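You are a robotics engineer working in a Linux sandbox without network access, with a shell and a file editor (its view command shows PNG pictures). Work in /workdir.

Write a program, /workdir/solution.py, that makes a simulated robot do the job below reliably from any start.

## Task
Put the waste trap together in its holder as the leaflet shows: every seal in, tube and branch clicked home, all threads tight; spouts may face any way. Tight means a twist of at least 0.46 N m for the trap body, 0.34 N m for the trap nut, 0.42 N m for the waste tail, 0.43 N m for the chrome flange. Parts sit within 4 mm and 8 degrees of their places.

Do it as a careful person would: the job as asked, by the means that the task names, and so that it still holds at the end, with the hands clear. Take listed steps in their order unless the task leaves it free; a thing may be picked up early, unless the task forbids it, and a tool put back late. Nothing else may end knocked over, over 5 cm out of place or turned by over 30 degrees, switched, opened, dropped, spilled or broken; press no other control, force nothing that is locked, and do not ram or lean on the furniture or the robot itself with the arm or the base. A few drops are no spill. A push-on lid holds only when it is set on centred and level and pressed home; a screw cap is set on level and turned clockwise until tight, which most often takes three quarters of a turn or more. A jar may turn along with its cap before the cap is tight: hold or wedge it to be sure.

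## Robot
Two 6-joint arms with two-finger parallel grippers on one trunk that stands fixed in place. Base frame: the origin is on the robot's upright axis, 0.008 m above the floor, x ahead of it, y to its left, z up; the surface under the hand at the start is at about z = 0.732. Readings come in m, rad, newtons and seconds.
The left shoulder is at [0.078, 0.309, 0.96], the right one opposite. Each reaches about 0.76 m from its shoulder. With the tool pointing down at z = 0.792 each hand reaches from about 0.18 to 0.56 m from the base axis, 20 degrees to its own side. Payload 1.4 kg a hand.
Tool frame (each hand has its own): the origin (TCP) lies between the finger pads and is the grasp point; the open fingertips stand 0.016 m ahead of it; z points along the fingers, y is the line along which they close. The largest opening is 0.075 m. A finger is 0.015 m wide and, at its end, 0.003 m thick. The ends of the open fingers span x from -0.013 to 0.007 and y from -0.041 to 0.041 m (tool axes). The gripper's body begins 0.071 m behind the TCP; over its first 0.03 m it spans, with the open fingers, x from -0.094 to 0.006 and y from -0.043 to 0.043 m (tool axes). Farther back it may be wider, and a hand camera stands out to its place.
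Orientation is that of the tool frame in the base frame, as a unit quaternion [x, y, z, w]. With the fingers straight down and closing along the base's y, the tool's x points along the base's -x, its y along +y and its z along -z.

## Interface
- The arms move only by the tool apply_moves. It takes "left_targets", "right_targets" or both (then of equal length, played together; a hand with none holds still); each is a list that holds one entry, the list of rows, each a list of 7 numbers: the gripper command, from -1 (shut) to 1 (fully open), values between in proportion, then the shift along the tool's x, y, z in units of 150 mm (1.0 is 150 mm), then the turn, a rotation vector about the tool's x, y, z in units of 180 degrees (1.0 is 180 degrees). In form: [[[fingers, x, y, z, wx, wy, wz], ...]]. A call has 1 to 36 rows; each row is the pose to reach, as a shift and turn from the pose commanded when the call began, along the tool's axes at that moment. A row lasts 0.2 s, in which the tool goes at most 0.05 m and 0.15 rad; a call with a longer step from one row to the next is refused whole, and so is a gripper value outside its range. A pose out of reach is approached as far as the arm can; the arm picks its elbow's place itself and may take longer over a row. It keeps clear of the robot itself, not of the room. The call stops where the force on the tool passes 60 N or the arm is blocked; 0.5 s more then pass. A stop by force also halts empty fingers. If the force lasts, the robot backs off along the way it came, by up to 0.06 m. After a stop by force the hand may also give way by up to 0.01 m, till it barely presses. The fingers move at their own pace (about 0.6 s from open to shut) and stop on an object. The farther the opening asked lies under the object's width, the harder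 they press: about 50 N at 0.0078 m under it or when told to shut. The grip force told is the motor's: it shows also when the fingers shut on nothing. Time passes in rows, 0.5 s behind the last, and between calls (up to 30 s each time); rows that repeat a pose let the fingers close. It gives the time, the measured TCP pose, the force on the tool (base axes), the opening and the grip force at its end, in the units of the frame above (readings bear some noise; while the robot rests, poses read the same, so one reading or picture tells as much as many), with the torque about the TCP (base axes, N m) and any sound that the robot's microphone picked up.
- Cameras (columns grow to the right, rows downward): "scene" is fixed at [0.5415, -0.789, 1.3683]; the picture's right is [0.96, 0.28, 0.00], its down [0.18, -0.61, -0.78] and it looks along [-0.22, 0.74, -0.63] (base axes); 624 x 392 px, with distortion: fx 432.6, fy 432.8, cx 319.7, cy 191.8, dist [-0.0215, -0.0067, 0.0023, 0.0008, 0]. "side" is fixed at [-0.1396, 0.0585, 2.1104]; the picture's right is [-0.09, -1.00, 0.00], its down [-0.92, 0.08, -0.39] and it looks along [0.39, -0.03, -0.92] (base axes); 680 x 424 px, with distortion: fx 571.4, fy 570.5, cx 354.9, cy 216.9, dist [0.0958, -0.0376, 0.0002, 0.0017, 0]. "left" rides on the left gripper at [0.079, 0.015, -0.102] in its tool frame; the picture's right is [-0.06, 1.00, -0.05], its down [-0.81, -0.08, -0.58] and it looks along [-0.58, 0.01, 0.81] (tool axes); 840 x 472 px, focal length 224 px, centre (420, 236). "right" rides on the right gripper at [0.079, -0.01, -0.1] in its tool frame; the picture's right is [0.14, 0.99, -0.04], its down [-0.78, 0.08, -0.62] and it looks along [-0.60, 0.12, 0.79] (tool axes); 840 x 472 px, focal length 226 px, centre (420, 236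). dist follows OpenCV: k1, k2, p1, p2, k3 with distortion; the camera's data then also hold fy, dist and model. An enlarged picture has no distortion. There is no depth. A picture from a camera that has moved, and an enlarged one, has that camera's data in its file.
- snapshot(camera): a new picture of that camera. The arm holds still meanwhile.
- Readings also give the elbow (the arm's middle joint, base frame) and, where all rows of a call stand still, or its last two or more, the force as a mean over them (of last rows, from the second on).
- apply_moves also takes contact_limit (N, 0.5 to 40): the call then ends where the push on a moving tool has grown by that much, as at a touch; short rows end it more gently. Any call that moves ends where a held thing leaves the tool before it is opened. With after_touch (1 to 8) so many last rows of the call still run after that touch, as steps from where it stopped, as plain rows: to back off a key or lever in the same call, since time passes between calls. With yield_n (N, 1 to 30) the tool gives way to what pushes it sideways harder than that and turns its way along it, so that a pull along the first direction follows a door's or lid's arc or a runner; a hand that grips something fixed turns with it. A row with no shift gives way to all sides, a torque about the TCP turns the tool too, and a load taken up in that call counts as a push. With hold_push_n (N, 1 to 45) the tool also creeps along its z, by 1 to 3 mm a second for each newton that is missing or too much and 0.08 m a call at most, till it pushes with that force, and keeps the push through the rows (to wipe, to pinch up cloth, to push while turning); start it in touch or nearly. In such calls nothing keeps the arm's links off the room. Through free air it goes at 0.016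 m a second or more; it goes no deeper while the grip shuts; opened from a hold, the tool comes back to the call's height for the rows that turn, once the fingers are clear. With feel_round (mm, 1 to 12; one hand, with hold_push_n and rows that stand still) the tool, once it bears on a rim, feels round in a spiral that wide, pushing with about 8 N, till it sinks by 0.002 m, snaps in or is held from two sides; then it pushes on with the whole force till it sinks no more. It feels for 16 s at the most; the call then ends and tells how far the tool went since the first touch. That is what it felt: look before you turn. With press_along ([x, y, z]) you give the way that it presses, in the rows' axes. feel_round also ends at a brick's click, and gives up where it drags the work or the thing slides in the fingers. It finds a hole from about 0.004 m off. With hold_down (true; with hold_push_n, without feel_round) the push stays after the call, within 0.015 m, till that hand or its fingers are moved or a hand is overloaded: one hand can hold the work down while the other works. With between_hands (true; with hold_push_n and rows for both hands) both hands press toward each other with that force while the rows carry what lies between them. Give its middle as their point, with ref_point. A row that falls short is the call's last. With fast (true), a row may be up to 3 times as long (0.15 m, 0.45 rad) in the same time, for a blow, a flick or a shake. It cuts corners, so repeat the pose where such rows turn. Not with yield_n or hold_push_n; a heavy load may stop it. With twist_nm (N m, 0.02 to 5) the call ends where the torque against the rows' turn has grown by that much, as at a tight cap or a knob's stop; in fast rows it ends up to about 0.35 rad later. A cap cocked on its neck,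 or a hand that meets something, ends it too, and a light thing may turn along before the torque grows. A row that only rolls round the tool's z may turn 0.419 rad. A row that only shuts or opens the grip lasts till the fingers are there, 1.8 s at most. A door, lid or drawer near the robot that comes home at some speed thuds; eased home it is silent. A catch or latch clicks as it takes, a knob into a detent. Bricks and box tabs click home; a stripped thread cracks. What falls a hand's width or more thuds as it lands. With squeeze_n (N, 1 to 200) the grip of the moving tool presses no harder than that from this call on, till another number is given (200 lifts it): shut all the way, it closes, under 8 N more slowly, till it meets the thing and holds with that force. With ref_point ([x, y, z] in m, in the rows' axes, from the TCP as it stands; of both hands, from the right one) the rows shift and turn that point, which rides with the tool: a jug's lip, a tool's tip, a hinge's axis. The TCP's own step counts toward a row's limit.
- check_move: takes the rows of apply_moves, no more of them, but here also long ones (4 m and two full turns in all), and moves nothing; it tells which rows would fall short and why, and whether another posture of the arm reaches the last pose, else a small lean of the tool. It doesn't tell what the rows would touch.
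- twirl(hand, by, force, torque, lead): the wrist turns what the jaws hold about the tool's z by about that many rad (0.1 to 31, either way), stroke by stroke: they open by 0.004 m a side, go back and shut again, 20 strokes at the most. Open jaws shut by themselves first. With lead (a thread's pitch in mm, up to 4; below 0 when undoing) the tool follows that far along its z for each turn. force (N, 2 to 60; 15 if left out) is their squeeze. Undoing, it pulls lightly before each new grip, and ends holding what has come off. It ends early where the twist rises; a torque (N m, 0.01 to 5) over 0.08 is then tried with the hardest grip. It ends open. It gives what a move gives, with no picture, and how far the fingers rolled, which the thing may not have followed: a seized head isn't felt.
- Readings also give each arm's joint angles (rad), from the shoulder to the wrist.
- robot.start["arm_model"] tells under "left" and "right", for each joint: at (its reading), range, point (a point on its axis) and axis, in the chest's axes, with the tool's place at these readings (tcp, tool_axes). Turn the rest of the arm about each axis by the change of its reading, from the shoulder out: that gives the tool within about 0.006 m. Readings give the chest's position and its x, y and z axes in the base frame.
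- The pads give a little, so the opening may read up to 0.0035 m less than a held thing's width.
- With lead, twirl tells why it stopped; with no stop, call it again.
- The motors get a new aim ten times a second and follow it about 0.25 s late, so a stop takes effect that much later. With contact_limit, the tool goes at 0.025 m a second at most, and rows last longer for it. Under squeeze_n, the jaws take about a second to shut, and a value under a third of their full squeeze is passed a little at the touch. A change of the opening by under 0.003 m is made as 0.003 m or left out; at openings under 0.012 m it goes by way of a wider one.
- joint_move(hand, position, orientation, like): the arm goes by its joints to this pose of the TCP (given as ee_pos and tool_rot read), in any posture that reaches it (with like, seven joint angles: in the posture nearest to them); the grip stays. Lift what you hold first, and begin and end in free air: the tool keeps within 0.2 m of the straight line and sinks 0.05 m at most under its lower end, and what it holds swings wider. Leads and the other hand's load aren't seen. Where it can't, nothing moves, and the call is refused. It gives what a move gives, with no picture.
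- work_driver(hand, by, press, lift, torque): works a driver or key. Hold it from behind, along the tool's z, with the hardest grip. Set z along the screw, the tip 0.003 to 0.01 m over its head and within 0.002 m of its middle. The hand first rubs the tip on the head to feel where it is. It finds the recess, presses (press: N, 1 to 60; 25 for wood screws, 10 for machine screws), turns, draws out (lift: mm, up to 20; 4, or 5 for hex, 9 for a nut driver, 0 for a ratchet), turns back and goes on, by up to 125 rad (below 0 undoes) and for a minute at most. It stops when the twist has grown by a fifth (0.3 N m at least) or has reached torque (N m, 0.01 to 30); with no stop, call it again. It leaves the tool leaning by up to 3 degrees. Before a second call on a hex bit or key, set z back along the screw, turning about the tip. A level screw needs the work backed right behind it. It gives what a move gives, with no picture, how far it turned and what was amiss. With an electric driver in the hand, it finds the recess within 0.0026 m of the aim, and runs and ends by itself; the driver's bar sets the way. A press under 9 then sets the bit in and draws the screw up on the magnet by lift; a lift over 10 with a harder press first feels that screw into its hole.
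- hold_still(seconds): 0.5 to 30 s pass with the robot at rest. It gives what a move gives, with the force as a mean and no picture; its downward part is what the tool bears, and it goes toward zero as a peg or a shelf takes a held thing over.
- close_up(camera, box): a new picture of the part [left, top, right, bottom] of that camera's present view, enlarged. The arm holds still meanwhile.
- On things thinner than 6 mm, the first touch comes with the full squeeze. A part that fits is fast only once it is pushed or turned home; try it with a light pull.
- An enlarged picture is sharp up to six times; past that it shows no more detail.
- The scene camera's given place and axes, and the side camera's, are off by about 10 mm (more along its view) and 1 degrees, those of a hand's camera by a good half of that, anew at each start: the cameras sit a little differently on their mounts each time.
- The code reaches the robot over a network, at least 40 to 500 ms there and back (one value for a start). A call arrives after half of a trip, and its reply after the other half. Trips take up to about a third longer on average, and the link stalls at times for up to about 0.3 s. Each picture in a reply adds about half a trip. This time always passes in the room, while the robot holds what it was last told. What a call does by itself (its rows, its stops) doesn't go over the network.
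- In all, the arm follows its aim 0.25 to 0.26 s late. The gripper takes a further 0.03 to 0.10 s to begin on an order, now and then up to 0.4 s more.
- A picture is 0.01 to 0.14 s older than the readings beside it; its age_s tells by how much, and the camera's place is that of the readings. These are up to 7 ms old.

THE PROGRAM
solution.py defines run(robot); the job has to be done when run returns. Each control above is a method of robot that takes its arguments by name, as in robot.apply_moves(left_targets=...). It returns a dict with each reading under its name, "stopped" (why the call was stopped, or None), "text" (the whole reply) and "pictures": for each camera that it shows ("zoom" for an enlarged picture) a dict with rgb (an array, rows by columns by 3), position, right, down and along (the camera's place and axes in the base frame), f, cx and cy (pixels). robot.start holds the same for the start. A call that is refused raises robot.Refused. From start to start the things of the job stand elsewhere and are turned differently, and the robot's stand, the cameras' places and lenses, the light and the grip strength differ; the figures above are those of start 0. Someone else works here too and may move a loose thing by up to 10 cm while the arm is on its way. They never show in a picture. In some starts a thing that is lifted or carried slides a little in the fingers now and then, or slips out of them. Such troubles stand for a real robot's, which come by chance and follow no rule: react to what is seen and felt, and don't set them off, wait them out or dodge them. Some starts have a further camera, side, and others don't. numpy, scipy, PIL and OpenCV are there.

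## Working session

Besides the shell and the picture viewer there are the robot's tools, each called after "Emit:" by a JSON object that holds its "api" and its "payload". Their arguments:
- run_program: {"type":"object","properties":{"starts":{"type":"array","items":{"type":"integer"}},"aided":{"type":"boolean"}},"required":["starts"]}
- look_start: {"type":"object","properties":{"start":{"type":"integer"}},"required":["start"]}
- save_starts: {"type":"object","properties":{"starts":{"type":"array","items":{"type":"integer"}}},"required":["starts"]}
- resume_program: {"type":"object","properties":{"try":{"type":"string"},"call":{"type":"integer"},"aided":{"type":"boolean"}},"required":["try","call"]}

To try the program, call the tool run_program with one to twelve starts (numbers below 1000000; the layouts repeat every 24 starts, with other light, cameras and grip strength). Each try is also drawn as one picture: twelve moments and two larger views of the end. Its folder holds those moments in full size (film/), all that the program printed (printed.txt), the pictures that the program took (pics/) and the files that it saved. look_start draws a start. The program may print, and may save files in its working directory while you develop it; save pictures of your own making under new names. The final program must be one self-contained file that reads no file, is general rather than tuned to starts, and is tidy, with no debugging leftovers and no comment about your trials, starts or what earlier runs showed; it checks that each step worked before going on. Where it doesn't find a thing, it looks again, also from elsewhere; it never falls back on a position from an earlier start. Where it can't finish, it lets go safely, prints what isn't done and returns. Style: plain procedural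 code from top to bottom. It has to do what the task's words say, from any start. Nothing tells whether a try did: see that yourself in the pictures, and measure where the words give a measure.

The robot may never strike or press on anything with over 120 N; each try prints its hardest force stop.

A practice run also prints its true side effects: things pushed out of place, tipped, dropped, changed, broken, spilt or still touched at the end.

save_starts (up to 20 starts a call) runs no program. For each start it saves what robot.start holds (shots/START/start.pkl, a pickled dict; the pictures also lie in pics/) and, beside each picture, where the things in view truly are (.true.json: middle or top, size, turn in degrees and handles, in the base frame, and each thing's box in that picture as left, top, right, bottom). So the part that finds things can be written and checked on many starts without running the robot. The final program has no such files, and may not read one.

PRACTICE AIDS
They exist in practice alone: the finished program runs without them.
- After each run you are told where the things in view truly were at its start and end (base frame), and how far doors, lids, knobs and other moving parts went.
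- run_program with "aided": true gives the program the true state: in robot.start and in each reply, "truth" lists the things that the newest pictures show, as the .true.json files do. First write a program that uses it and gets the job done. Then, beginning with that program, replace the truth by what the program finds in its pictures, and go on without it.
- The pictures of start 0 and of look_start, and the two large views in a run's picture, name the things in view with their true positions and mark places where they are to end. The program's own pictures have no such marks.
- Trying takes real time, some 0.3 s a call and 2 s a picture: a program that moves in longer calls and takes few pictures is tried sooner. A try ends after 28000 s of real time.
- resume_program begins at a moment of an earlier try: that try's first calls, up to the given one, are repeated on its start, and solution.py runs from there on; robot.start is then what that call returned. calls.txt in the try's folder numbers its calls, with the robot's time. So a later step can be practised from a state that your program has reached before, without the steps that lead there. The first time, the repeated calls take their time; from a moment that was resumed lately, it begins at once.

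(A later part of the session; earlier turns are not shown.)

```bash
cd /workdir && cat src/d_shape.py src/e_fit.py
```

```text
# ---------------------------------------------------------------- the parts

def ring(inner, outer, height):
    return [(inner, 0), (outer, 0), (outer, height), (inner, height)]


# Half sections of the parts, (radius, height) in mm.
SECTIONS = {
    "trap cup": [(0, 18), (29.5, 18), (29.5, 36.2), (25.1, 36.2), (25.1, 51), (24.05, 52), (21.5, 52), (21.5, 19), (0, 19)],
    "black cup seal": ring(26.2, 29.5, 4),
    "trap body": [(26.2, 0), (29.5, 0), (29.5, 14), (27.5, 14), (27.5, 45), (22.5, 50), (20.55, 50), (20.55, 64), (19.45, 65),
                  (17.45, 65), (16.4, 64), (16.4, 30)],
    "dip tube": [(13.05, 0), (15, 0), (16, 1), (16, 69), (15, 70), (13.05, 70)],
    "red pipe seal": ring(17, 20, 5),
    "yellow slip ring": ring(17, 20, 4),
    "trap nut": [(21.7, 0), (25.5, 0), (25.5, 22), (23.5, 24), (16.55, 24), (16.55, 20.8), (21.7, 20.8)],
    "hose branch": [(16.6, 0), (20.5, 0), (20.5, 37), (25.5, 37), (25.5, 40), (20.6, 40), (20.6, 54.8), (19.45, 56), (14.4, 56),
                    (14.4, 20)],
    "blue washer": ring(21.65, 25.5, 4),
    "waste tail": [(21.7, 0), (25.5, 0), (25.5, 18), (19.5, 18), (19.5, 41), (18.5, 42), (17.45, 42), (16.4, 41), (16.4, 14),
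                   (21.7, 14)],
    "overflow collar": ring(20.3, 25.5, 20),
    "orange sink seal": ring(20.55, 27, 6),
    "chrome flange": [(12.85, 0), (15.4, 0), (15.4, 20), (29, 20), (29, 26.5), (27.4, 28), (16, 28), (12.85, 24.9)],
    "basin stopper": [(0, 0), (11.4, 0), (11.4, 9.8), (19, 9.8), (19, 12.8), (16.5, 14.9), (7.5, 14.9), (7.5, 25.9),
                      (5.9, 27.5), (0, 27.5)],
}

# Spouts: height of the centre line, radius, reach from the part's axis.
SPOUTS = {"trap body": (30 * MM, 14 * MM, 52 * MM), "hose branch": (20 * MM, 10 * MM, 48 * MM),
          "overflow collar": (10 * MM, 7.5 * MM, 45 * MM)}
# The thin rings are laid out on wooden bars.
RINGS = ("black cup seal", "red pipe seal", "yellow slip ring", "blue washer", "orange sink seal")
BAR_HEIGHT = 8 * MM
# Tints (see tint) and their spreads; the parts not listed are white.
WHITE = (0, -0.03, 5.3), (0.15, 0.18, 0.55)
GREY = (0, 0, 4.9), (0.15, 0.18, 0.42)
BLACK = (-0.1, -0.08, 3.7), (0.36, 0.3, 0.55)
TINTS = {"black cup seal": BLACK, "basin stopper": BLACK, "dip tube": GREY, "overflow collar": GREY,
         "chrome flange": ((0, -0.05, 5.1), (0.22, 0.28, 0.9)), "red pipe seal": ((1.0, -0.3, 4.3), (0.33, 0.6, 0.6)),
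         "orange sink seal": ((0.5, -0.9, 5.05), (0.17, 0.7, 0.5)), "yellow slip ring": ((0.06, -0.8, 5.35), (0.13, 0.45, 0.5)),
         "blue washer": ((-0.65, 0.5, 4.8), (0.4, 0.25, 0.6)), "paper": ((0, -0.05, 5.45), (0.15, 0.18, 0.35)),
         "board": ((-0.7, -0.4, 4.6), (0.25, 0.3, 0.7))}
BOARD_HALF = np.array([0.1725, 0.38])
# In the leaflet's order: the part over or into whose rim each one goes, and how far under that rim its foot ends, in mm.
SEATS = {"black cup seal": ("trap cup", 16), "trap body": ("trap cup", 12.5), "dip tube": ("trap body", 26.5),
         "red pipe seal": ("dip tube", 43.5), "yellow slip ring": ("dip tube", 38.5), "trap nut": ("dip tube", 54),
         "hose branch": ("dip tube", 16), "blue washer": ("hose branch", 15.5), "waste tail": ("hose branch", 12),
         "overflow collar": ("waste tail", 23), "orange sink seal": ("waste tail", 3), "chrome flange": ("waste tail", 17),
         "basin stopper": ("chrome flange", 10)}
# The radius, in mm, at which each part meets that rim.
BORES = {"black cup seal": 26.2, "trap body": 26.2, "dip tube": 16, "red pipe seal": 17, "yellow slip ring": 17, "trap nut": 16.5,
         "hose branch": 16.6, "blue washer": 21.6, "waste tail": 21.6, "overflow collar": 20.3, "orange sink seal": 20.6,
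         "chrome flange": 15.4, "basin stopper": 11.4}
GOES_INSIDE = ("dip tube", "chrome flange", "basin stopper")
CLICKS = ("dip tube", "hose branch")
TIGHT = {"trap body": 0.46, "trap nut": 0.34, "waste tail": 0.42, "chrome flange": 0.43}
THREAD_LENGTH, THREAD_TURN = 6.5 * MM, 910 * DEG
MOUTHS = {"trap nut": 20.8 * MM}  # height of the edge that meets the rim, where this is not the foot


def section(name):
    return np.array(SECTIONS[name], float) * MM


def height_of(name):
    return section(name)[:, 1].max()


def radius_of(name):
    return section(name)[:, 0].max()


def solid(name, foot, axis=UP):
    return dict(name=name, foot=np.array(foot, float), axis=np.array(axis, float), spout=np.zeros(3))


def middle_of(part):
    return part["foot"] + part["axis"] * height_of(part["name"]) / 2


def top_of(part):
    return part["foot"] + part["axis"] * height_of(part["name"])


def is_lying(part):
    return abs(part["axis"][2]) < 0.7


def turned_over(part):
    return dict(part, foot=top_of(part), axis=-part["axis"])


def across_axes(axis):
    first = unit(np.cross(axis, [0.6, 0.8, 0.0] if abs(axis[2]) > 0.5 else UP))
    return first, np.cross(axis, first)


def box_around(part, margin):
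    first, second = across_axes(part["axis"])
    angles = np.arange(8)[:, None] * np.pi / 4
    rim = (radius_of(part["name"]) + margin) * (np.cos(angles) * first + np.sin(angles) * second)
    return part["foot"] + np.r_[rim - margin * part["axis"], rim + (height_of(part["name"]) + margin) * part["axis"]]


def cylinders_of(part):
    """Cylinders (foot, axis, radius, length) that enclose a part and its spout."""
    shapes = [(part["foot"], part["axis"], radius_of(part["name"]), height_of(part["name"]))]
    if part["spout"].any():
        height, radius, reach = SPOUTS[part["name"]]
        shapes.append((part["foot"] + height * part["axis"] + 0.02 * part["spout"], part["spout"], radius, reach - 0.02))
    return shapes


def cylinder_distance(points, foot, axis, radius, length):
    offset = points - foot
    along = offset @ axis
    out = np.sqrt(np.maximum(np.einsum("...i,...i", offset, offset) - along ** 2, 0)) - radius
    beyond = np.abs(along - length / 2) - length / 2
    return np.hypot(np.maximum(out, 0), np.maximum(beyond, 0)) + np.minimum(np.maximum(out, beyond), 0)


# ---------------------------------------------------------------- fitting a part's edges to a picture

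def inside_part(part, points):
    filled = world.setdefault("filled", {})
    if part["name"] not in filled:
        corners = np.int32(np.round(section(part["name"]) / (0.1 * MM)))
        filled[part["name"]] = cv2.erode(cv2.fillPoly(np.zeros((800, 400), np.uint8), [corners + 2], 1), np.ones((5, 5))) > 0
    offset = points - part["foot"]
    height = offset @ part["axis"]
    radius = np.sqrt(np.maximum((offset ** 2).sum(-1) - height ** 2, 0))
    return filled[part["name"]][np.clip(height * 1e4 + 2.5, 0, 799).astype(int), np.clip(radius * 1e4 + 2.5, 5, 399).astype(int)]


def behind_hand(view, points):
    position, axes, _ = arm_at(view["hand"], view["q"])
    start = (points - position) @ axes
    way = (view["place"] - position) @ axes - start
    half = view["gap"] / 2
    pieces = [[(0, -side, 0, -half), (0, side, 0.35, half + 0.009), (1, 0, 0, 0.008), (0, 0, 1, 0.017), (-1, 0, 1, 0.019)]
              for side in (-1, 1)]
    pieces.append([(0, 0, 1, -0.055), (1, 0, 0, 0.014), (0, 1, 0, 0.07), (0, -1, 0, 0.07), (-1, 0, 0, 0.1)])
    hidden = np.zeros(len(points), bool)
    for planes in map(np.array, pieces):
        slope = way @ planes[:, :3].T
        meet = (planes[:, 3] - start @ planes[:, :3].T) / np.where(np.abs(slope) < 1e-9, 1e-9, slope)
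        hidden |= np.where(slope < 0, meet, 0).max(1) < np.where(slope >= 0, meet, 1).min(1)
    return hidden


def in_picture(view, points, border=3):
    pixels = project(view, points)
    return ((pixels > border) & (pixels < np.array(view["rgb"].shape[1::-1]) - 1 - border)).all(-1)


def visible_edges(part, view, others=(), spacing=1.5 * MM):
    """Points on the part's rims and flanks that the view can show, and the edges' directions there."""
    corners, axis = section(part["name"]), part["axis"]
    eye = view["place"] - part["foot"]
    toward = unit(eye - (eye @ axis) * axis)
    sideways, points, directions = np.cross(axis, toward), [], []
    for (radius, height), (next_radius, next_height) in zip(corners, np.roll(corners, -1, axis=0)):
        if radius > 0:
            angles = np.linspace(0, 2 * np.pi, int(2 * np.pi * radius / spacing), endpoint=False)[:, None]
            points.append(height * axis + radius * (np.cos(angles) * toward + np.sin(angles) * sideways))
            directions.append(np.cos(angles) * sideways - np.sin(angles) * toward)
        if radius == next_radius > 0 and next_height - height > 2.5 * MM and eye @ toward > 1.5 * radius:
            heights = np.arange(height + spacing / 4, next_height, spacing / 2)[:, None]
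            cos = radius / (eye @ toward)
            for side in (-1, 1):
                points.append(heights * axis + radius * (cos * toward + side * np.sqrt(1 - cos ** 2) * sideways))
                directions.append(axis + 0 * heights)
    points, directions = part["foot"] + np.concatenate(points), np.concatenate(directions)
    keep = in_picture(view, points) & ~behind_hand(view, points)
    points, directions = points[keep], directions[keep]
    lengths = np.r_[np.arange(0.5, 12, 0.7), np.arange(12, 90, 1.5)][:, None, None] * MM
    sight = points + lengths * unit(view["place"] - points)
    keep = ~np.any([inside_part(thing, sight).any(0) for thing in (part, *others)], axis=0)
    return points[keep], directions[keep]


def edge_normals(view, points, directions):
    along = unit(project(view, points + 0.1 * MM * directions) - project(view, points))
    return along[..., ::-1] * [1, -1]


def edge_tensor(rgb, blur):
    """Products of the colour gradients, (xx, xy, yy) per pixel, in units of the picture's grain."""
    smooth = cv2.GaussianBlur(np.float32(rgb), (0, 0), blur)
    dx, dy = cv2.Scharr(smooth, -1, 1, 0) / 32, cv2.Scharr(smooth, -1, 0, 1) / 32
    tensor = np.stack([(dx * dx).sum(-1), (dx * dy).sum(-1), (dy * dy).sum(-1)], -1)
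    return tensor / np.float32(4 * np.median(tensor[::3, ::3, 0] + tensor[::3, ::3, 2]) + 2.0)


def edge_strength(tensor, normals):
    x, y = normals[..., 0], normals[..., 1]
    across = tensor[..., 0] * x * x + 2 * tensor[..., 1] * x * y + tensor[..., 2] * y * y
    along = tensor[..., 0] + tensor[..., 2] - across
    return np.maximum(np.sqrt(np.maximum(across, 0)) - 1.5 * np.sqrt(np.maximum(along, 0)), 0)


def nearest_edges(view, pixels, normals, reach):
    """For each point, how many pixels along its normal the likeliest edge lies, and how clear that is."""
    if "tensor" not in view:
        view["tensor"] = edge_tensor(view["rgb"], 0.9)
    steps = np.arange(-np.ceil(reach) - 1, np.ceil(reach) + 1.5, 0.5)
    spots = np.float32(pixels[:, None] + steps[:, None] * normals[:, None])
    strength = edge_strength(cv2.remap(view["tensor"], spots, None, cv2.INTER_LINEAR), normals[:, None])
    before, here, after = strength[:, :-2], strength[:, 1:-1], strength[:, 2:]
    clear = np.where((here >= before) & (here > after), here / (here + 2), 0)
    rows, best = np.arange(len(pixels)), (clear * np.exp(-0.7 * (steps[1:-1] / reach) ** 2)).argmax(1)
    before, here, after = before[rows, best], here[rows, best], after[rows, best]
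    return steps[1:-1][best] + 0.25 * np.clip((after - before) / np.maximum(2 * here - before - after, 1e-6), -1, 1), clear[rows, best]


def pixels_per_metre(view, point):
    return view["f"] / ((point - view["place"]) @ view["axes"][:, 2])


def moved(part, shift, rotation=np.zeros(3), pivot=None):
    pivot, matrix = middle_of(part) if pivot is None else pivot, turn(rotation)
    return dict(part, foot=pivot + shift + matrix @ (part["foot"] - pivot), axis=matrix @ part["axis"], spout=matrix @ part["spout"])


def edge_maps(view, shrink):
    """For twelve directions, how much clearer than its surroundings an edge is at each pixel of the shrunk picture."""
    small = cv2.resize(view["rgb"], None, fx=shrink, fy=shrink, interpolation=cv2.INTER_AREA)
    tensor, maps = edge_tensor(small, 0.8), []
    for angle in np.arange(12) * np.pi / 12:
        strength = edge_strength(tensor, np.float32([np.cos(angle), np.sin(angle)]))
        strength = strength / (strength + 2)
        maps.append(cv2.GaussianBlur(strength, (0, 0), 0.8) - cv2.GaussianBlur(strength, (0, 0), 5))
    return maps


def direction_bins(view, points, directions):
    normals = edge_normals(view, points, directions)
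    return np.round(np.arctan2(normals[..., 1], normals[..., 0]) * 12 / np.pi).astype(int) % 12


def rough_shift(view, points, directions, sideways, depth):
    """The shift of some edges, within the limits across and along the view, that best covers the picture's edges."""
    if len(points) < 10:
        return np.zeros(3)
    centre = points.mean(0)
    shrink = min(1.0, 2000 / pixels_per_metre(view, centre))
    reach = int(sideways * shrink * pixels_per_metre(view, centre)) + 1
    maps = [np.pad(one, reach + 40) for one in edge_maps(view, shrink)]
    last_pixel = np.array(maps[0].shape[::-1]) - 2 * reach - 1
    bins, offsets = direction_bins(view, points, directions), np.arange(-reach, reach + 1)
    likely = 1 - 0.2 * (offsets[:, None] ** 2 + offsets ** 2) / reach ** 2
    line, best = unit(centre - view["place"]), (-np.inf, np.zeros(3))
    for farther in np.linspace(-depth, depth, 2 * int(depth / (0.012 * np.linalg.norm(centre - view["place"]))) + 3):
        pixels = np.round((project(view, points + farther * line) + 0.5) * shrink - 0.5).astype(int) + 40
        total = np.zeros_like(likely)
        for (column, row), direction in zip(np.clip(pixels, 0, last_pixel), bins):
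            total += maps[direction][row:row + len(offsets), column:column + len(offsets)]
        total *= likely * (1 - 0.1 * (farther / depth) ** 2)
        row, column = np.unravel_index(total.argmax(), total.shape)
        if total.max() > best[0]:
            there = centre + farther * line
            across = view["axes"][:, :2] @ offsets[[column, row]] / (shrink * pixels_per_metre(view, there))
            best = (total.max(), farther * line + across)
    return best[1]


def fit_edges(sightings, pivot, shift_spread, tilt_spread, reaches=(1.5, 1.0, 0.7, 0.5, 0.4), finder=nearest_edges):
    """Shift and turn about the pivot that bring edges (view, points, directions) onto those in the pictures.

    The third result is the share of the edges that were found.
    """
    spread, total = np.r_[np.broadcast_to(shift_spread, 3), np.broadcast_to(tilt_spread, 3)], np.zeros(6)
    sightings = [sighting for sighting in sightings if len(sighting[1]) >= 10]
    if not sightings:
        return total[:3], total[3:], 0.0
    for reach in reaches:
        matrix, slopes, misses, weights = turn(total[3:]), [], [], []
        for view, points, directions in sightings:
            levers, scale = (points - pivot) @ matrix.T, pixels_per_metre(view, pivot)
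            points = pivot + total[:3] + levers
            pixels, normals = project(view, points), edge_normals(view, points, directions @ matrix.T)
            miss, clear = finder(view, pixels, normals, max(reach * MM * scale, 1.0 + reach))
            slope = np.transpose([((project(view, points + 1e-5 * e) - pixels) * normals).sum(1) * 1e5 for e in np.eye(3)])
            blur = max(0.35 * reach * MM * scale, 0.5)
            slopes.append(np.c_[slope, np.cross(levers, slope)] / blur)
            misses.append(miss / blur)
            weights.append(clear)
        slopes, misses, weights, step = np.concatenate(slopes), np.concatenate(misses), np.concatenate(weights), np.zeros(6)
        for _ in range(4):
            weighted = slopes * (0.3 * weights / (1 + (misses - slopes @ step) ** 2) ** 2)[:, None]
            step = np.linalg.solve(weighted.T @ slopes + np.diag(spread ** -2.0), weighted.T @ misses - total / spread ** 2)
        total += step
    return total[:3], total[3:], float(np.mean(np.minimum(2 * weights, 1) * (np.abs(misses - slopes @ step) < 1.5)))


def group_edges(parts, view, others, spacing=1.5 * MM):
    edges = [visible_edges(part, view, [p for p in (*parts, *others) if p is not part], spacing) for part in parts]
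    return np.concatenate([e[0] for e in edges]), np.concatenate([e[1] for e in edges])


def refine(parts, views, others=(), shift_spread=5 * MM, tilt_spread=0.5 * DEG, **options):
    """Move a rigid group of parts onto the edges in the views. Returns it and the share of its edges that were found."""
    pivot = middle_of(parts[-1])
    sightings = [(view, *group_edges(parts, view, others)) for view in views]
    shift, rotation, share = fit_edges(sightings, pivot, shift_spread, tilt_spread, **options)
    return [moved(part, shift, rotation, pivot) for part in parts], share


def measure(parts, view, others=(), sideways=8 * MM, depth=8 * MM, tilt_spread=0.5 * DEG):
    """Find a rigid group of parts near where it is expected in a view."""
    shift = rough_shift(view, *group_edges(parts, view, others, 2 * MM), sideways, depth)
    return refine([moved(part, shift) for part in parts], [view], others, tilt_spread=tilt_spread)
```

```bash
cd /workdir && cat src/h_plan.py
```

```text
# ---------------------------------------------------------------- keeping clear of things

# Spheres (x, y, z, radius) in mm along the tool's axes; a finger's y counts from its pad.
FINGER_SPHERES = np.array([(x, radius - 0.3, z, radius) for z, radius, xs in [
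    (14.5, 1.5, (5, 0, -5)), (8, 2.5, (4.5, -4, -11)), (0, 3.5, (3.5, -7, -17)), (-12, 5, (2.5, -12, -26)),
    (-28, 9, (0, -19, -38)), (-48, 13, (-3, -28, -53)), (-70, 15, (-5, -40, -72))] for x in xs]) * MM
HAND_SPHERES = np.array([(-19, 20, -90, 30), (-19, -20, -90, 30), (-69, 20, -90, 30), (-69, -20, -90, 30), (-44, 0, -125, 46),
                         (-44, 0, -166, 48), (20, 0, -120, 24), (50, 0, -114, 22)]) * MM


def load_spheres(load):
    name, (first, second) = load["name"], across_axes(load["axis"])
    angles, size = np.arange(10)[:, None] * np.pi / 5, min(6 * MM, height_of(name) / 2)
    rim = (radius_of(name) - size) * (np.cos(angles) * first + np.sin(angles) * second)
    spheres = [np.c_[load["foot"] + rim + height * load["axis"], np.full(10, size)] for height in (size, height_of(name) - size)]
    return np.vstack(spheres + [np.r_[foot + axis * (length - radius / 2), 1.2 * radius] for foot, axis, radius, length in cylinders_of(load)[1:]])


def box_distance(points, half):
    outside = np.abs(points) - half
    return np.linalg.norm(np.maximum(outside, 0), axis=-1) + np.minimum(outside.max(-1), 0)


def room_distance(points, ignore):
    """Distance from the parts, their bars, the holder, the leaflet, what stands beside the board, and the robot's trunk."""
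    board, along = world["board"], world["board"]["axes"][:, 1]
    shapes = [shape for part in world["parts"].values() for shape in cylinders_of(part)[part["name"] in ignore:]]
    for ring_place in world["bars"]:
        half = radius_of(ring_place["name"]) + 5 * MM
        shapes.append((ring_place["foot"] - 6 * MM * UP - half * along, along, 7.5 * MM, 2 * half))
    local = (points - board["centre"]) @ board["axes"]
    far, aside, high = local[..., 0], np.abs(local[..., 1]), local[..., 2]
    nearest = np.minimum.reduce([
        box_distance(local - [0.0425, 0, 0], [0.05, 0.05, 0.016]),
        np.maximum.reduce([0.47 * (high + 0.011) - 0.88 * (far - 0.194), aside - 0.25, high - 0.27]),
        np.maximum.reduce([0.8 * high - 0.6 * (far - 0.21), 0.2 - far, high - 0.27]),
        np.maximum.reduce([0.85 * (high - 0.015) - 0.53 * (aside - 0.405), 0.405 - aside, -0.12 - far, high - 0.2]),
        box_distance(points - [0, 0, 0.82], [0.172, 0.47, 0.043])])
    for shape in shapes:
        nearest = np.minimum(nearest, cylinder_distance(points, *shape))
    return nearest


def clearance(hand, q, gap, load=None, ignore=()):
    """How near the arm at joint angles q, and what it holds, come to anything."""
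    position, axes, joints = arm_at(hand, q)
    finger = FINGER_SPHERES + [0, gap / 2, 0, 0]
    low = np.vstack([finger, finger * [1, -1, 1, 1]] + ([load_spheres(load)] if load else []))
    lens, frame = world[hand]["mount"]
    camera = [np.r_[lens + world[hand]["fit"][6:9] * MM - behind * frame[:, 2], 18 * MM] for behind in (7 * MM, 26 * MM)]
    local = np.vstack([low, HAND_SPHERES, *camera])
    forearm = np.array([[0, 0, 1, 0], [0, 0.25, 0.75, 0], [0, 0.5, 0.5, 0]]) @ joints
    centres = np.concatenate([position[..., None, :] + local[:, :3] @ np.swapaxes(axes, -1, -2), forearm], -2)
    radii = np.r_[local[:, 3], 0.05, 0.045, 0.045]
    over_board = centres[..., 2] - board_height() - radii
    leeway = np.where(np.arange(len(low)) < 2 * len(finger), 1 * MM, 6 * MM)
    over_board[..., :len(low)] = 5 * (over_board[..., :len(low)] + leeway)  # fingers and load may come down to the board
    return np.minimum(room_distance(centres, ignore) - radii, over_board).min(-1)


def free_path(hand, goal, gap):
    """Waypoints to true joint angles that keep clear of everything."""
    start, state, rng = true_joints(hand), world[hand], np.random.default_rng(0)

    def free(q):
        return clearance(hand, q, max(gap, state["gap"]), state["load"])

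    def raised(q, count):
        position, axes, _ = arm_at(hand, q)
        shifts = rng.uniform(0.01, 0.2, (count, 1)) * UP - rng.uniform(-0.02, 0.16, (count, 1)) * heading(q[0])
        return joints_for(hand, position + shifts, np.broadcast_to(axes, (count, 3, 3)))

    def costs(vias):
        corners = np.concatenate([np.broadcast_to(start, vias[:, :1].shape), vias, np.broadcast_to(goal, vias[:, :1].shape)], 1)
        path = np.concatenate([np.linspace(corners[:, i], corners[:, i + 1], 10 + 8 * (i == 1), axis=1) for i in range(3)], 1)
        places = arm_at(hand, path)[0]
        wanted = np.minimum.reduce([np.full(path.shape[:2], 0.025)] + [
            min(free(end), 0.025) - 0.002 + 0.25 * np.linalg.norm(places - arm_at(hand, end)[0], axis=-1) for end in (start, goal)])
        lacking = np.maximum(wanted - free(path), 0).max(1)
        astray = np.maximum(beyond_board(places) + 0.04, 0).mean(1) * (state["load"] is not None)
        return lacking, 200 * lacking + np.linalg.norm(np.diff(places, axis=1), axis=-1).sum(1) + 10 * astray

    vias = np.linspace(start, goal, 4)[None, 1:3]
    if costs(vias)[0][0] > 0:
        middle = raised((start + goal) / 2, 30)
        vias = np.concatenate([vias, np.stack([middle, (middle + 3 * goal) / 4], 1), np.stack([raised(start, 70), raised(goal, 70)], 1)])
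        vias = np.clip(vias, JOINT_LOW + 0.08, JOINT_HIGH - 0.08)
        vias = vias[[costs(vias)[1].argmin()]]
    return [*vias[0], goal]


def travel(hand, goal, gap=None, rest=0):
    gap = world[hand]["gap"] if gap is None else gap
    for _ in range(3):
        if world[hand]["stopped"]:
            renew_command(hand)
        if not go(hand, free_path(hand, goal, gap), gap=gap, rest=rest):
            return
        rise(hand, 0.04)
    raise RuntimeError(f"something is in the {hand} arm's way")


def park(hand):
    if np.abs(true_joints(hand) - park_joints(hand)).max() > 0.15:
        travel(hand, park_joints(hand))


def nearest_hand(spot):
    return HANDS[int(spot[1] < 0)]


def take_turn(hand):
    """Only one arm is over the board at a time."""
    park(HANDS[hand == "left"])


# ---------------------------------------------------------------- choosing grasps and viewpoints

# Where a part is held: height of the fingertips over its foot, and its width there. Rubber seals are held by the wall.
GRIPS = {name: (height * MM, width * MM) for name, (height, width) in {
    "black cup seal": (-1.2, 3.3), "trap body": (53.5, 41.3), "dip tube": (48, 32), "red pipe seal": (-1.2, 3),
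    "yellow slip ring": (-4.5, 40), "trap nut": (6, 50.8), "hose branch": (42.5, 41.4), "blue washer": (-5, 51),
    "waste tail": (23, 38.8), "overflow collar": (4, 51), "orange sink seal": (-0.5, 6.5), "chrome flange": (15, 58),
    "basin stopper": (16, 15)}.items()}
RUBBER = ("black cup seal", "red pipe seal", "orange sink seal")
EITHER_WAY_UP = (*RINGS, "overflow collar")
LEANS = np.r_[-175:50:5, 50:60:2, 60:181:5]  # finest where the arm is at the end of its reach


def opening_for(name):
    return min(FULL_GAP, GRIPS[name][1] + (11 if name in RUBBER else 22) * MM)


def as_held(name, lean, side=0):
    """A part in the tool's frame when the fingers lean by that much against its axis; a seal stands out to one side."""
    axis = np.array([-np.sin(lean), 0, -np.cos(lean)])
    height = GRIPS[name][0] + 6.6 * MM * abs(np.sin(lean)) + 8 * MM * np.cos(lean)
    aside = side * (radius_of(name) - GRIPS[name][1] / 2)
    return dict(solid(name, PINCH - height * axis + [0, aside, 0], axis), lean=lean, side=side)


def ways_to_hold(name, leans):
    return [as_held(name, lean * DEG, side) for lean in leans for side in ((-1, 1) if name in RUBBER else (0,))]


def tips_under(load):
    """How far the fingertips reach below a held part's foot."""
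    return ((load["foot"] - FINGER_OUTLINE[3:5]) @ load["axis"]).max()


def tilted_to(axis):
    """The shortest turn from upright to the axis."""
    return turn(unit(np.cross(UP, axis) + [1e-9, 0, 0]) * np.arccos(np.clip(axis[2], -1, 1)))


def joints_holding(hand, load, foot, spin, axis=UP):
    """Joint angles that bring a held part to a place; spin is the tool's azimuth about the part's axis."""
    across = unit(np.array([0, 1, 0]) - load["axis"][1] * load["axis"])
    axes = tilted_to(axis) @ turn(np.multiply.outer(spin, UP)) @ np.array([np.cross(across, load["axis"]), across, load["axis"]])
    position = foot - axes @ load["foot"]
    return joints_for(hand, position, np.broadcast_to(axes, (*position.shape, 3)))


def strain(hand, q, gap, load=None, ignore=()):
    """A cost for joint angles: high near obstacles and joint limits, infinite where the arm cannot be."""
    room = np.minimum(joint_room(q), joint_room(q - world[hand]["fit"][:6] * DEG))
    cost, possible = np.full(room.shape, np.inf), room > 0.03
    if possible.any():
        free, (_, _, bend, _, yaw, roll) = clearance(hand, q[possible], gap, load, ignore), q[possible].T
        cost[possible] = (np.where(free > -2 * MM, 4 * np.exp(-np.maximum(free, -0.01) / (3.5 * MM)), np.inf)
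                          + 2 * np.exp(-room[possible] / 0.1) + 3 * np.maximum(1.25 - bend, 0) ** 2 + 0.3 * yaw ** 2 + 0.1 * roll ** 2)
    return cost


SPINS = np.arange(-180, 180, 8) * DEG


def best_spin(hand, load, pose, rise, ignore=(), carried=False):
    """Cost and spin of the best way to hold a part in a pose and at some height above that."""
    support = board_height() + (0 if is_lying(pose) else max(tips_under(load) + 3 * MM, 0))
    sunk = max(support - box_around(pose, 0)[:, 2].min(), -6 * MM * is_lying(pose))
    feet = pose["foot"] + (sunk + np.array([0, 0.5, 1])[:, None, None] * rise) * UP
    q = joints_holding(hand, load, feet, SPINS, pose["axis"])
    cost = strain(hand, q, opening_for(load["name"]), load if carried else None, (load["name"], *ignore)).max(0)
    return cost.min(), SPINS[cost.argmin()]


def hover_height(part):
    """How far over its grasp the hand first looks at a part."""
    top = box_around(part, 0)[:, 2].max()
    return 0.03 + max(0.0, top - (part["foot"] + GRIPS[part["name"]][0] * part["axis"])[2])


def over_trap(part):
    return np.linalg.norm((middle_of(part) - world["parts"]["trap cup"]["foot"])[:2]) < 0.035


def best_grasp(hand, load, part):
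    """The best way to get a part as it lies into this hold: cost, the pose that it is taken to have, and spin."""
    poses = [(0.0, part)]
    if is_lying(part):
        gripped = part["foot"] + ((PINCH - load["foot"]) @ load["axis"]) * part["axis"]
        poses += [((angle / 16) ** 2, moved(part, 0, angle * DEG * UP, gripped)) for angle in (-36, -24, -12, 12, 24, 36)]
        if part["name"] in EITHER_WAY_UP:
            poses += [(cost, turned_over(pose)) for cost, pose in poses]
    elif 0 < part["axis"][2] < np.cos(3 * DEG):
        poses.append((np.arccos(part["axis"][2]) / (10 * DEG), moved(part, 0, -turn_vector(tilted_to(part["axis"])))))
    options = []
    missed = sum(2 * np.exp(-((load["lean"] - lean) / 0.2) ** 2) for *hold, lean in world["missed"] if hold == [hand, load["side"]])
    for extra, pose in poses:
        cost, spin = best_spin(hand, load, pose, hover_height(pose), world["fitted"] if over_trap(pose) else ())
        options.append((cost + extra + missed, pose, spin))
    return min(options, key=lambda option: option[0])


def viewpoints(hand, spot, lowest, seed=0):
    """Free joint angles at which a hand, at least so high over a spot, has that in view, and its lines of sight to it."""
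    rng = np.random.default_rng(seed)
    axes = tool_axes(rng.uniform(-np.pi, np.pi, 9000), rng.uniform(-30, 40, 9000) * DEG)
    position = spot + rng.uniform([-0.2, -0.2, lowest], [0.15, 0.2, lowest + 0.09], (9000, 3))
    place, frame = world[hand]["mount"]
    sight = spot - position - axes @ place
    seen = np.einsum("ni,nij->nj", unit(sight), axes @ frame)
    q = joints_for(hand, position, axes)
    usable = (joint_room(q) > 0.12) & (np.abs(seen[:, 0]) < 0.45) & (seen[:, 1] < -0.15) & (seen[:, 1] > -0.5) & (seen[:, 2] > 0)
    usable[usable] = clearance(hand, q[usable], world[hand]["gap"]) > 0.02
    return q[usable], sight[usable]


def view_from_above(hand, spot, taken=()):
    """Take a wide picture of a spot from a steep and near viewpoint that differs from those of the views taken."""
    q, sight = viewpoints(hand, spot, 0.11, len(taken))
    worth = -unit(sight)[:, 2] - 2 * np.linalg.norm(sight, axis=1)
    for view in taken:
        worth -= 0.6 * np.exp(-(np.linalg.norm(unit(sight) - unit(spot - view["place"]), axis=1) / 0.45) ** 2)
    if not len(q):
        return []
    take_turn(hand)
    travel(hand, q[worth.argmax()], rest=2)
    return [look(hand)]
```

```bash
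cd /workdir && cat src/i_survey.py src/j_work.py
```

```text
# ---------------------------------------------------------------- the survey

def survey():
    """Look over the board with both hands, calibrate the arms from these pictures, and find the parts."""
    views = []
    for hand in HANDS:
        go(hand, [park_joints(hand)], gap=0.05)
    for hand in HANDS:
        mounted = False
        for pose in SURVEY_POSES:
            go(hand, [survey_joints(hand, pose)], rest=2)
            views.append(look(hand))
            if not mounted:
                fingers = finger_edges(hand, true_joints(hand), 0.085)[0]
                mounted = calibrate_mount(look(hand, np.r_[fingers, fingers + 0.02 * true_pose(hand)[1][:, 2]]))
        go(hand, [park_joints(hand)])
    calibrate([locate_camera(view) for view in views])
    find_board(views)
    find_parts(views)
    board = world["board"]
    for hand in HANDS:
        for far in (0.11, -0.09):
            spot, taken = board["centre"] + board["axes"] @ [far, 0.32 * SIDE[hand], 0], []
            for _ in range(2):
                taken += view_from_above(hand, spot, taken)
            views += taken
    calibrate(views)
    find_board(views)
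    find_parts(views)
    return views


def find_again(name, views, area):
    """Find a part that has been moved or has fallen, whichever way up it is now."""
    others = [part for other, part in world["parts"].items() if other != name]
    feet = [(name, board_height() + raised) for raised in ((0, BAR_HEIGHT) if name in RINGS else (0,))]
    guesses = standing_guesses(feet, views, area)
    if name not in EITHER_WAY_UP:
        guesses += [dict(guess, score=0.9 * guess["score"]) for guess in standing_guesses(feet, views, area, flipped=True)]
    if name not in RINGS:
        guesses += [dict(guess, score=0.9 * guess["score"]) for guess in lying_guesses(name, views, area, others)]
    log('  guesses', [(r1(g['foot'], 1e3, 0), r1(g['axis']), round(float(g['score']), 2)) for g in sorted(guesses, key=lambda g: -g['score'])[:4]])
    return [with_spout(part, views) for part in share_out(guesses, others) if part["score"] > 0.2]


def check_trap(name):
    """Look with one hand, then with the other, whether a part is on the trap."""
    for hand in HANDS:
        (cost, spin), load = min(((fitting_spin(hand, load), load) for load in ways_to_hold(name, range(20, 61, 10))),
                                 key=lambda option: option[0][0] + option[1]["lean"])
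        if cost < np.inf:
            take_turn(hand)
            travel(hand, joints_holding(hand, load, rim_for(name) + 0.04 * UP, spin), FULL_GAP, rest=1)
            if is_on_trap(hand, name):
                return True
            del world["parts"][name]
    return False


def search(name):
    """Look for a part, first round its last known place, then all over the board."""
    board, last = world["board"], world["parts"].pop(name, None)
    spots = [board["centre"] + board["axes"] @ [far, aside, 0] for aside in (-0.3, -0.15, 0.15, 0.3) for far in (-0.08, 0.09)]
    if last and name in SEATS and over_trap(last) and check_trap(name):
        return
    if last:
        spots = [np.r_[last["foot"][:2], board_height()], *sorted(spots, key=lambda spot: np.linalg.norm(spot - last["foot"]))]
    for spot in spots:
        hand, views = nearest_hand(spot), []
        for _ in range(3):
            views += view_from_above(hand, spot, views)
        dbg_views(views)
        for part in find_again(name, views, np.array([spot[:2] - 0.15, spot[:2] + 0.15])) if views else []:
            world["parts"][name] = part
            world["missing"].discard(name)
            return
    raise RuntimeError(f"the {name} is nowhere to be seen")


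# ---------------------------------------------------------------- picking up and putting down

def nearby(part):
    return [other for name, other in world["parts"].items()
            if name != part["name"] and np.linalg.norm(other["foot"] - part["foot"]) < 0.13]


def held_part(hand):
    position, axes = true_pose(hand)
    return moved(world[hand]["load"], position, turn_vector(axes), np.zeros(3))


def as_load(hand, part):
    position, axes = true_pose(hand)
    return moved(part, -position, turn_vector(axes.T), position)


def grips(hand, name):
    """Whether the fingers stand as far apart as the part is wide."""
    width = GRIPS[name][1]
    return max(width - 5 * MM, 1 * MM) < reading(hand, "finger_gap") < width + 2.5 * MM


def check_hold(hand):
    load = world[hand]["load"]
    if load and world[hand]["gap"] == 0 and not grips(hand, load["name"]):
        if world["reply"]["stopped"] or reading(hand, "finger_gap") < 1.2 * MM:
            world["missing"].add(load["name"])
            let_go(hand, held_part(hand))
            raise RuntimeError(f"the {load['name']} slipped out of the fingers")


def shown_in(view, points, others):
    """Which points are in the picture and hidden neither by the hand nor by the other parts."""
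    sight = points + np.arange(1, 90, 1.5)[:, None, None] * MM * unit(view["place"] - points)
    shown = in_picture(view, points) & ~behind_hand(view, points)
    for other in others:
        shown &= ~inside_part(other, sight).any(0)
    return shown


def colour_share(part, view, others=()):
    """The share of a part, as far as it is not hidden, that shows its colour in a view."""
    points = points_within(part)
    points = points[shown_in(view, points, others)]
    return float(np.mean(colour_match(part["name"], [view], points) > 0.03)) if len(points) > 8 else 0.0


def ring_outline(part, view, others):
    """Points on a ring's outline in a view, and their directions; the edges' normals point away from the ring."""
    corners, (first, second) = section(part["name"]), across_axes(part["axis"])
    angles = np.arange(60)[:, None] * np.pi / 30
    out = np.cos(angles) * first + np.sin(angles) * second
    points, directions = part["foot"] + corners[:, :1, None] * out + corners[:, 1:, None] * part["axis"], np.cross(part["axis"], out)
    across = (project(view, points) * edge_normals(view, points.mean(0), directions)).sum(-1)
    points = np.r_[points[across.argmax(0), range(60)], points[across.argmin(0), range(60)]]
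    shown = shown_in(view, points, [part, *others])
    return points[shown], np.r_[directions, -directions][shown]


def colour_steps(view, pixels, normals, reach):
    """For each point, how many pixels along its normal the ring's colour ends, and how clearly."""
    width = 8
    steps = np.arange(-np.ceil(2 * reach) - width, np.ceil(2 * reach) + width) / 2 + 0.25
    match = cv2.remap(view["match"], np.float32(pixels[:, None] + steps[:, None] * normals[:, None]), None, cv2.INTER_LINEAR)
    means = np.lib.stride_tricks.sliding_window_view(match, width, axis=1).mean(-1)
    clear, places = np.maximum(means[:, :-width] - means[:, width:], 0), steps[width - 1:-width] + 0.25
    best = (clear * np.exp(-0.4 * (places / reach) ** 2)).argmax(1)
    return places[best], clear[range(len(best)), best] ** 2


def locate_ring(guesses, view, others):
    """Fit a ring to the outline of its colour, starting from each guess. Returns the best fit and the share of its outline found."""
    colours, found = cv2.GaussianBlur(view["rgb"], (0, 0), 0.8), []
    odds = (likeness(guesses[0]["name"], colours) / (likeness("paper", colours) + likeness("board", colours) + 0.11)) ** 2
    view["match"] = odds / (odds + 1)
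    for part in guesses:
        for reaches in ((4, 2.5), (2.5, 1.5), (1, 0.6)):
            outline = ring_outline(part, view, others)
            part = moved(part, *fit_edges([(view, *outline)], middle_of(part), 4 * MM, 10 * DEG, reaches, colour_steps)[:2])
        (part,), edges = refine([part], [view], others, 1 * MM, 2 * DEG, reaches=(0.7, 0.5, 0.4))
        share = fit_edges([(view, *ring_outline(part, view, others))], middle_of(part), 1e-6, 1e-6, [0.7], colour_steps)[2]
        share *= len(outline[0]) / (len(outline[0]) + 15)
        found.append((share * (edges + 0.2), part, share))
    return max(found, key=lambda result: result[0])[1:]


def scattered(part, shift=3 * MM):
    """A part as it is, and a little shifted and tilted in many ways."""
    return [part] + [moved(part, shift * way, 8 * DEG * tilt) for way, tilt in np.random.default_rng(0).normal(size=(15, 2, 3))]


def see_part(hand, name):
    """Measure a loose part from near by."""
    part, others = world["parts"][name], nearby(world["parts"][name])
    view, share = look(hand, box_around(part, 0.016)), 0.0
    if not (name in RINGS and over_trap(part)):
        (part,), share = measure([part], view, others, 0.014, 0.014, 4 * DEG)
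        (part,), share = refine([part], [view], others, tilt_spread=4 * DEG)
    if name in RINGS and share < 0.55:
        part, share = max((part, share), locate_ring(scattered(part), view, others), key=lambda result: result[1])
    if share < 0.3 or (share < 0.65 and colour_share(part, view, others) < 0.5):
        world["missing"].add(name)
        raise RuntimeError(f"the {name} is not where it was")
    world["parts"][name] = part
    return part


def step_at_top(tube, view):
    """From 0 to 1, how dark a line runs between the tube's end face and its flank, as at a step but not at a chamfer."""
    top, axis = top_of(tube), tube["axis"]
    sideways = unit(np.cross(axis, view["place"] - top))
    angles = np.arange(-66, 66, 1)[:, None, None] * DEG
    radii, depths = (np.interp(np.arange(33), [0, 8, 24, 32], knots)[:, None] * MM for knots in ([14.2, 15.1, 16, 16], [0, 0, 1.2, 3]))
    points = top + radii * (np.cos(angles) * np.cross(sideways, axis) + np.sin(angles) * sideways) - depths * axis
    shades = cv2.remap(np.float32(view["rgb"]).mean(-1), np.float32(project(view, points)), None, cv2.INTER_LINEAR)
    shades = shades.reshape(11, 12, 33).mean(1)
    brim = np.minimum(np.maximum.accumulate(shades, 1), np.maximum.accumulate(shades[:, ::-1], 1)[:, ::-1])
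    return (brim - shades).max(1).mean() / (np.ptp(shades, axis=1).mean() + 10)


def orient_tube():
    """Look at the dip tube's ends from near by; the end with the step is its foot."""
    tube, steps = world["parts"]["dip tube"], [0.25, 0.25]
    for end in range(2):
        options = [(3.5, None, None)]
        for hand in HANDS:
            q, sight = viewpoints(hand, top_of(tube), 0.03)
            slant = np.arccos(-unit(sight) @ tube["axis"]) / DEG
            options += zip(((slant - 53) / 10) ** 2 + 200 * (np.linalg.norm(sight, axis=1) - 0.14) ** 2 + 3 * unit(sight)[:, 2], [hand] * len(q), q)
        _, hand, q = min(options, key=lambda option: option[0])
        if hand:
            take_turn(hand)
            travel(hand, q, rest=2)
            tube = see_part(hand, "dip tube")
            view = look(hand, box_around(tube, 6 * MM)[8:])
            seen = measure([tube], view, nearby(tube), 3 * MM, 3 * MM, 4 * DEG)[0]
            steps[end] = step_at_top(refine(seen, [view], nearby(tube), tilt_spread=4 * DEG)[0][0], view)
        tube = world["parts"]["dip tube"] = turned_over(tube)
    log('#%d ENDS' % DBG['n'], r1(steps, 1, 2))
    if steps[0] > steps[1]:
        world["parts"]["dip tube"] = turned_over(tube)


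def see_load(hand, view, others=()):
    """Measure where the held part sits in the fingers."""
    held = held_part(hand)
    if held["name"] in RINGS:
        held, share = locate_ring(scattered(held), view, others)
    else:
        (slid,), slid_share = measure([held], view, others, tilt_spread=4 * DEG)
        (held,), share = refine([held], [view], others, tilt_spread=4 * DEG)
        held, share = (slid, slid_share) if slid_share > share + 0.05 else (held, share)
    if share > 0.25:
        world[hand]["load"] = as_load(hand, held)


def pick(hand, load):
    """Take a loose part into the given hold, and lift it unless it is already started on the trap."""
    name = load["name"]
    take_turn(hand)
    for looked in range(4):
        cost, pose, spin = best_grasp(hand, load, world["parts"][name])
        if cost == np.inf:
            raise RuntimeError(f"the {name} cannot be gripped as planned")
        hover = joints_holding(hand, load, pose["foot"] + hover_height(pose) * UP, spin, pose["axis"])
        if looked == 3 or (looked and is_at(hand, hover, 16, 16) and np.abs(hover - true_joints(hand))[4:].max() < 18 * DEG):
            break
        travel(hand, hover, opening_for(name), rest=1)
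        see_part(hand, name)
    off_bar = name in RINGS and (pose["foot"][2] < board_height() + BAR_HEIGHT / 2 or over_trap(pose))
    lowest = max(tips_under(load) - 0.5 * MM, 0) * off_bar
    path = [joints_holding(hand, load, pose["foot"] + (lowest + height) * UP, spin, pose["axis"])
            for height in (hover_height(pose) - 0.015, 0.008, 0.004, 0.002, 0)]
    go(hand, path[:-1], speed=0.4)
    settle(hand, path[-1], 1.8, 0.8 if name in RUBBER else 1.5, 6)
    if is_at(hand, path[-1], 4, 2 if name in RINGS else 4):
        command(hand, [], grip=0)
    if world[hand]["gap"] or not grips(hand, name):
        world["missed"].append((hand, load["side"], load["lean"]))
        rise(hand, 0.03, grip=opening_for(name))
        raise RuntimeError(f"the grasp missed the {name}")
    axes = true_pose(hand)[1]
    world[hand]["load"] = dict(load, spout=world["parts"].pop(name)["spout"] @ axes,
                               foot=load["foot"] + (miss(hand, path[-1]) - lowest * UP) @ axes * [1, 0, 1])
    if not is_started(pose):
        go(hand, [path[1], hover], speed=0.5)
        see_load(hand, look(hand, box_around(held_part(hand), 0.012)))


def let_go(hand, part):
    world[hand]["load"], world["parts"][part["name"]] = None, part
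    rise(hand, hover_height(part), grip=opening_for(part["name"]))


def free_spots(hand, name):
    """Places on the board with room for a part, the handiest first."""
    board = world["board"]
    spots = board["centre"] + np.reshape(np.mgrid[-0.13:0.11:0.02, -0.32:0.33:0.02, 0:1].T, (-1, 3)) @ board["axes"].T
    room = room_distance(spots + 0.01 * UP, [name]) - (SPOUTS[name][2] if name in SPOUTS else radius_of(name))
    worth = np.minimum(room, 0.035)
    for user in (hand, nearest_hand(world["parts"]["trap cup"]["foot"])):
        worth -= 0.8 * (np.linalg.norm((spots - shoulder(user))[:, :2], axis=1) - 0.45) ** 2
    chosen = []
    for index in np.argsort(-worth):
        if room[index] > 0.008 and all(np.linalg.norm(spots[index] - spot) > 0.035 for spot in chosen):
            chosen.append(spots[index])
    return chosen[:10]


def best_place(hand, load):
    """Cost, pose and spin of the best way to stand a held part on the board, or else to lay it with its top toward the arm."""
    name, options = load["name"], [(np.inf, None, 0.0)]
    spots = free_spots(hand, name)
    for lying, angle in [(False, 0)] + [(True, angle) for angle in (0, 40, -40, 80, -80, 130, -130, 180)]:
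        extra = 8 * lying + abs(angle) / 15
        for rank, spot in enumerate(spots if min(option[0] for option in options) > extra else []):
            axis = turn(angle * DEG * UP) @ unit((shoulder(hand) - spot) * [1, 1, 0]) if lying else UP
            pose = solid(name, spot + lying * (radius_of(name) * UP - height_of(name) / 2 * axis), axis)
            cost, spin = best_spin(hand, load, pose, 0.03, carried=True)
            options.append((cost + extra + 0.05 * rank, pose, spin))
    return min(options, key=lambda option: option[0])


def put_down(hand):
    """Stand the held part on a free spot of the board, or lay it there."""
    cost, pose, spin = best_place(hand, world[hand]["load"])
    if cost == np.inf:
        raise RuntimeError(f"there is no place to put the {world[hand]['load']['name']} down")

    def at(height):
        return joints_holding(hand, world[hand]["load"], pose["foot"] + height * MM * UP, spin, pose["axis"])

    travel(hand, at(30))
    see_load(hand, look(hand, box_around(held_part(hand), 0.012)))
    for height in range(8, -21, -4):
        go(hand, [at(height + 3), at(height + 1), at(height)], speed=0.3)
        if (held_part(hand)["foot"] - pose["foot"])[2] > (height + 4) * MM and reading(hand, "ft_force")[2] > 1:
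            break
    go(hand, [true_joints(hand)])
    part = held_part(hand)
    let_go(hand, dict(pose, foot=part["foot"], spout=part["spout"]))


def plan_relay(part):
    """The cheapest way to bring a part to a handier place, standing if that can be: cost, hand and hold."""
    loads, best = ways_to_hold(part["name"], LEANS), (np.inf, None, None)
    if part["name"] == "dip tube" and part["axis"][2] < 0.7:
        loads += [moved(load, 0.035 * load["axis"]) for load in loads if abs(load["lean"]) > 80 * DEG]
    grasps = [(best_grasp(hand, load, part)[0] + 2 * max(abs(load["lean"]) / DEG - 45, 0) / 45, hand, load) for hand in HANDS for load in loads]
    for cost, hand, load in sorted(grasps, key=lambda grasp: grasp[0]):
        if cost < best[0]:
            best = min(best, (cost + best_place(hand, load)[0], hand, load), key=lambda option: option[0])
    return best


def fetch(name):
    """Take a part into a hold in which it can be fitted, if need be by way of a handier place. Returns the hand."""
    for _ in range(5):
        cost, hand, load = plan_fitting(world["parts"][name])
        direct = cost < 4.5 or is_started(world["parts"][name])
        if not direct:
            relay = plan_relay(world["parts"][name])
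            direct = cost < relay[0] + 2
            cost, hand, load = (cost, hand, load) if direct else relay
        if cost == np.inf:
            raise RuntimeError(f"the {name} is out of reach")
        pick(hand, load)
        if direct and not (name in RUBBER and tips_under(world[hand]["load"]) > 5 * MM):
            return hand
        put_down(hand)
    raise RuntimeError(f"the {name} did not come into a useful hold")
```

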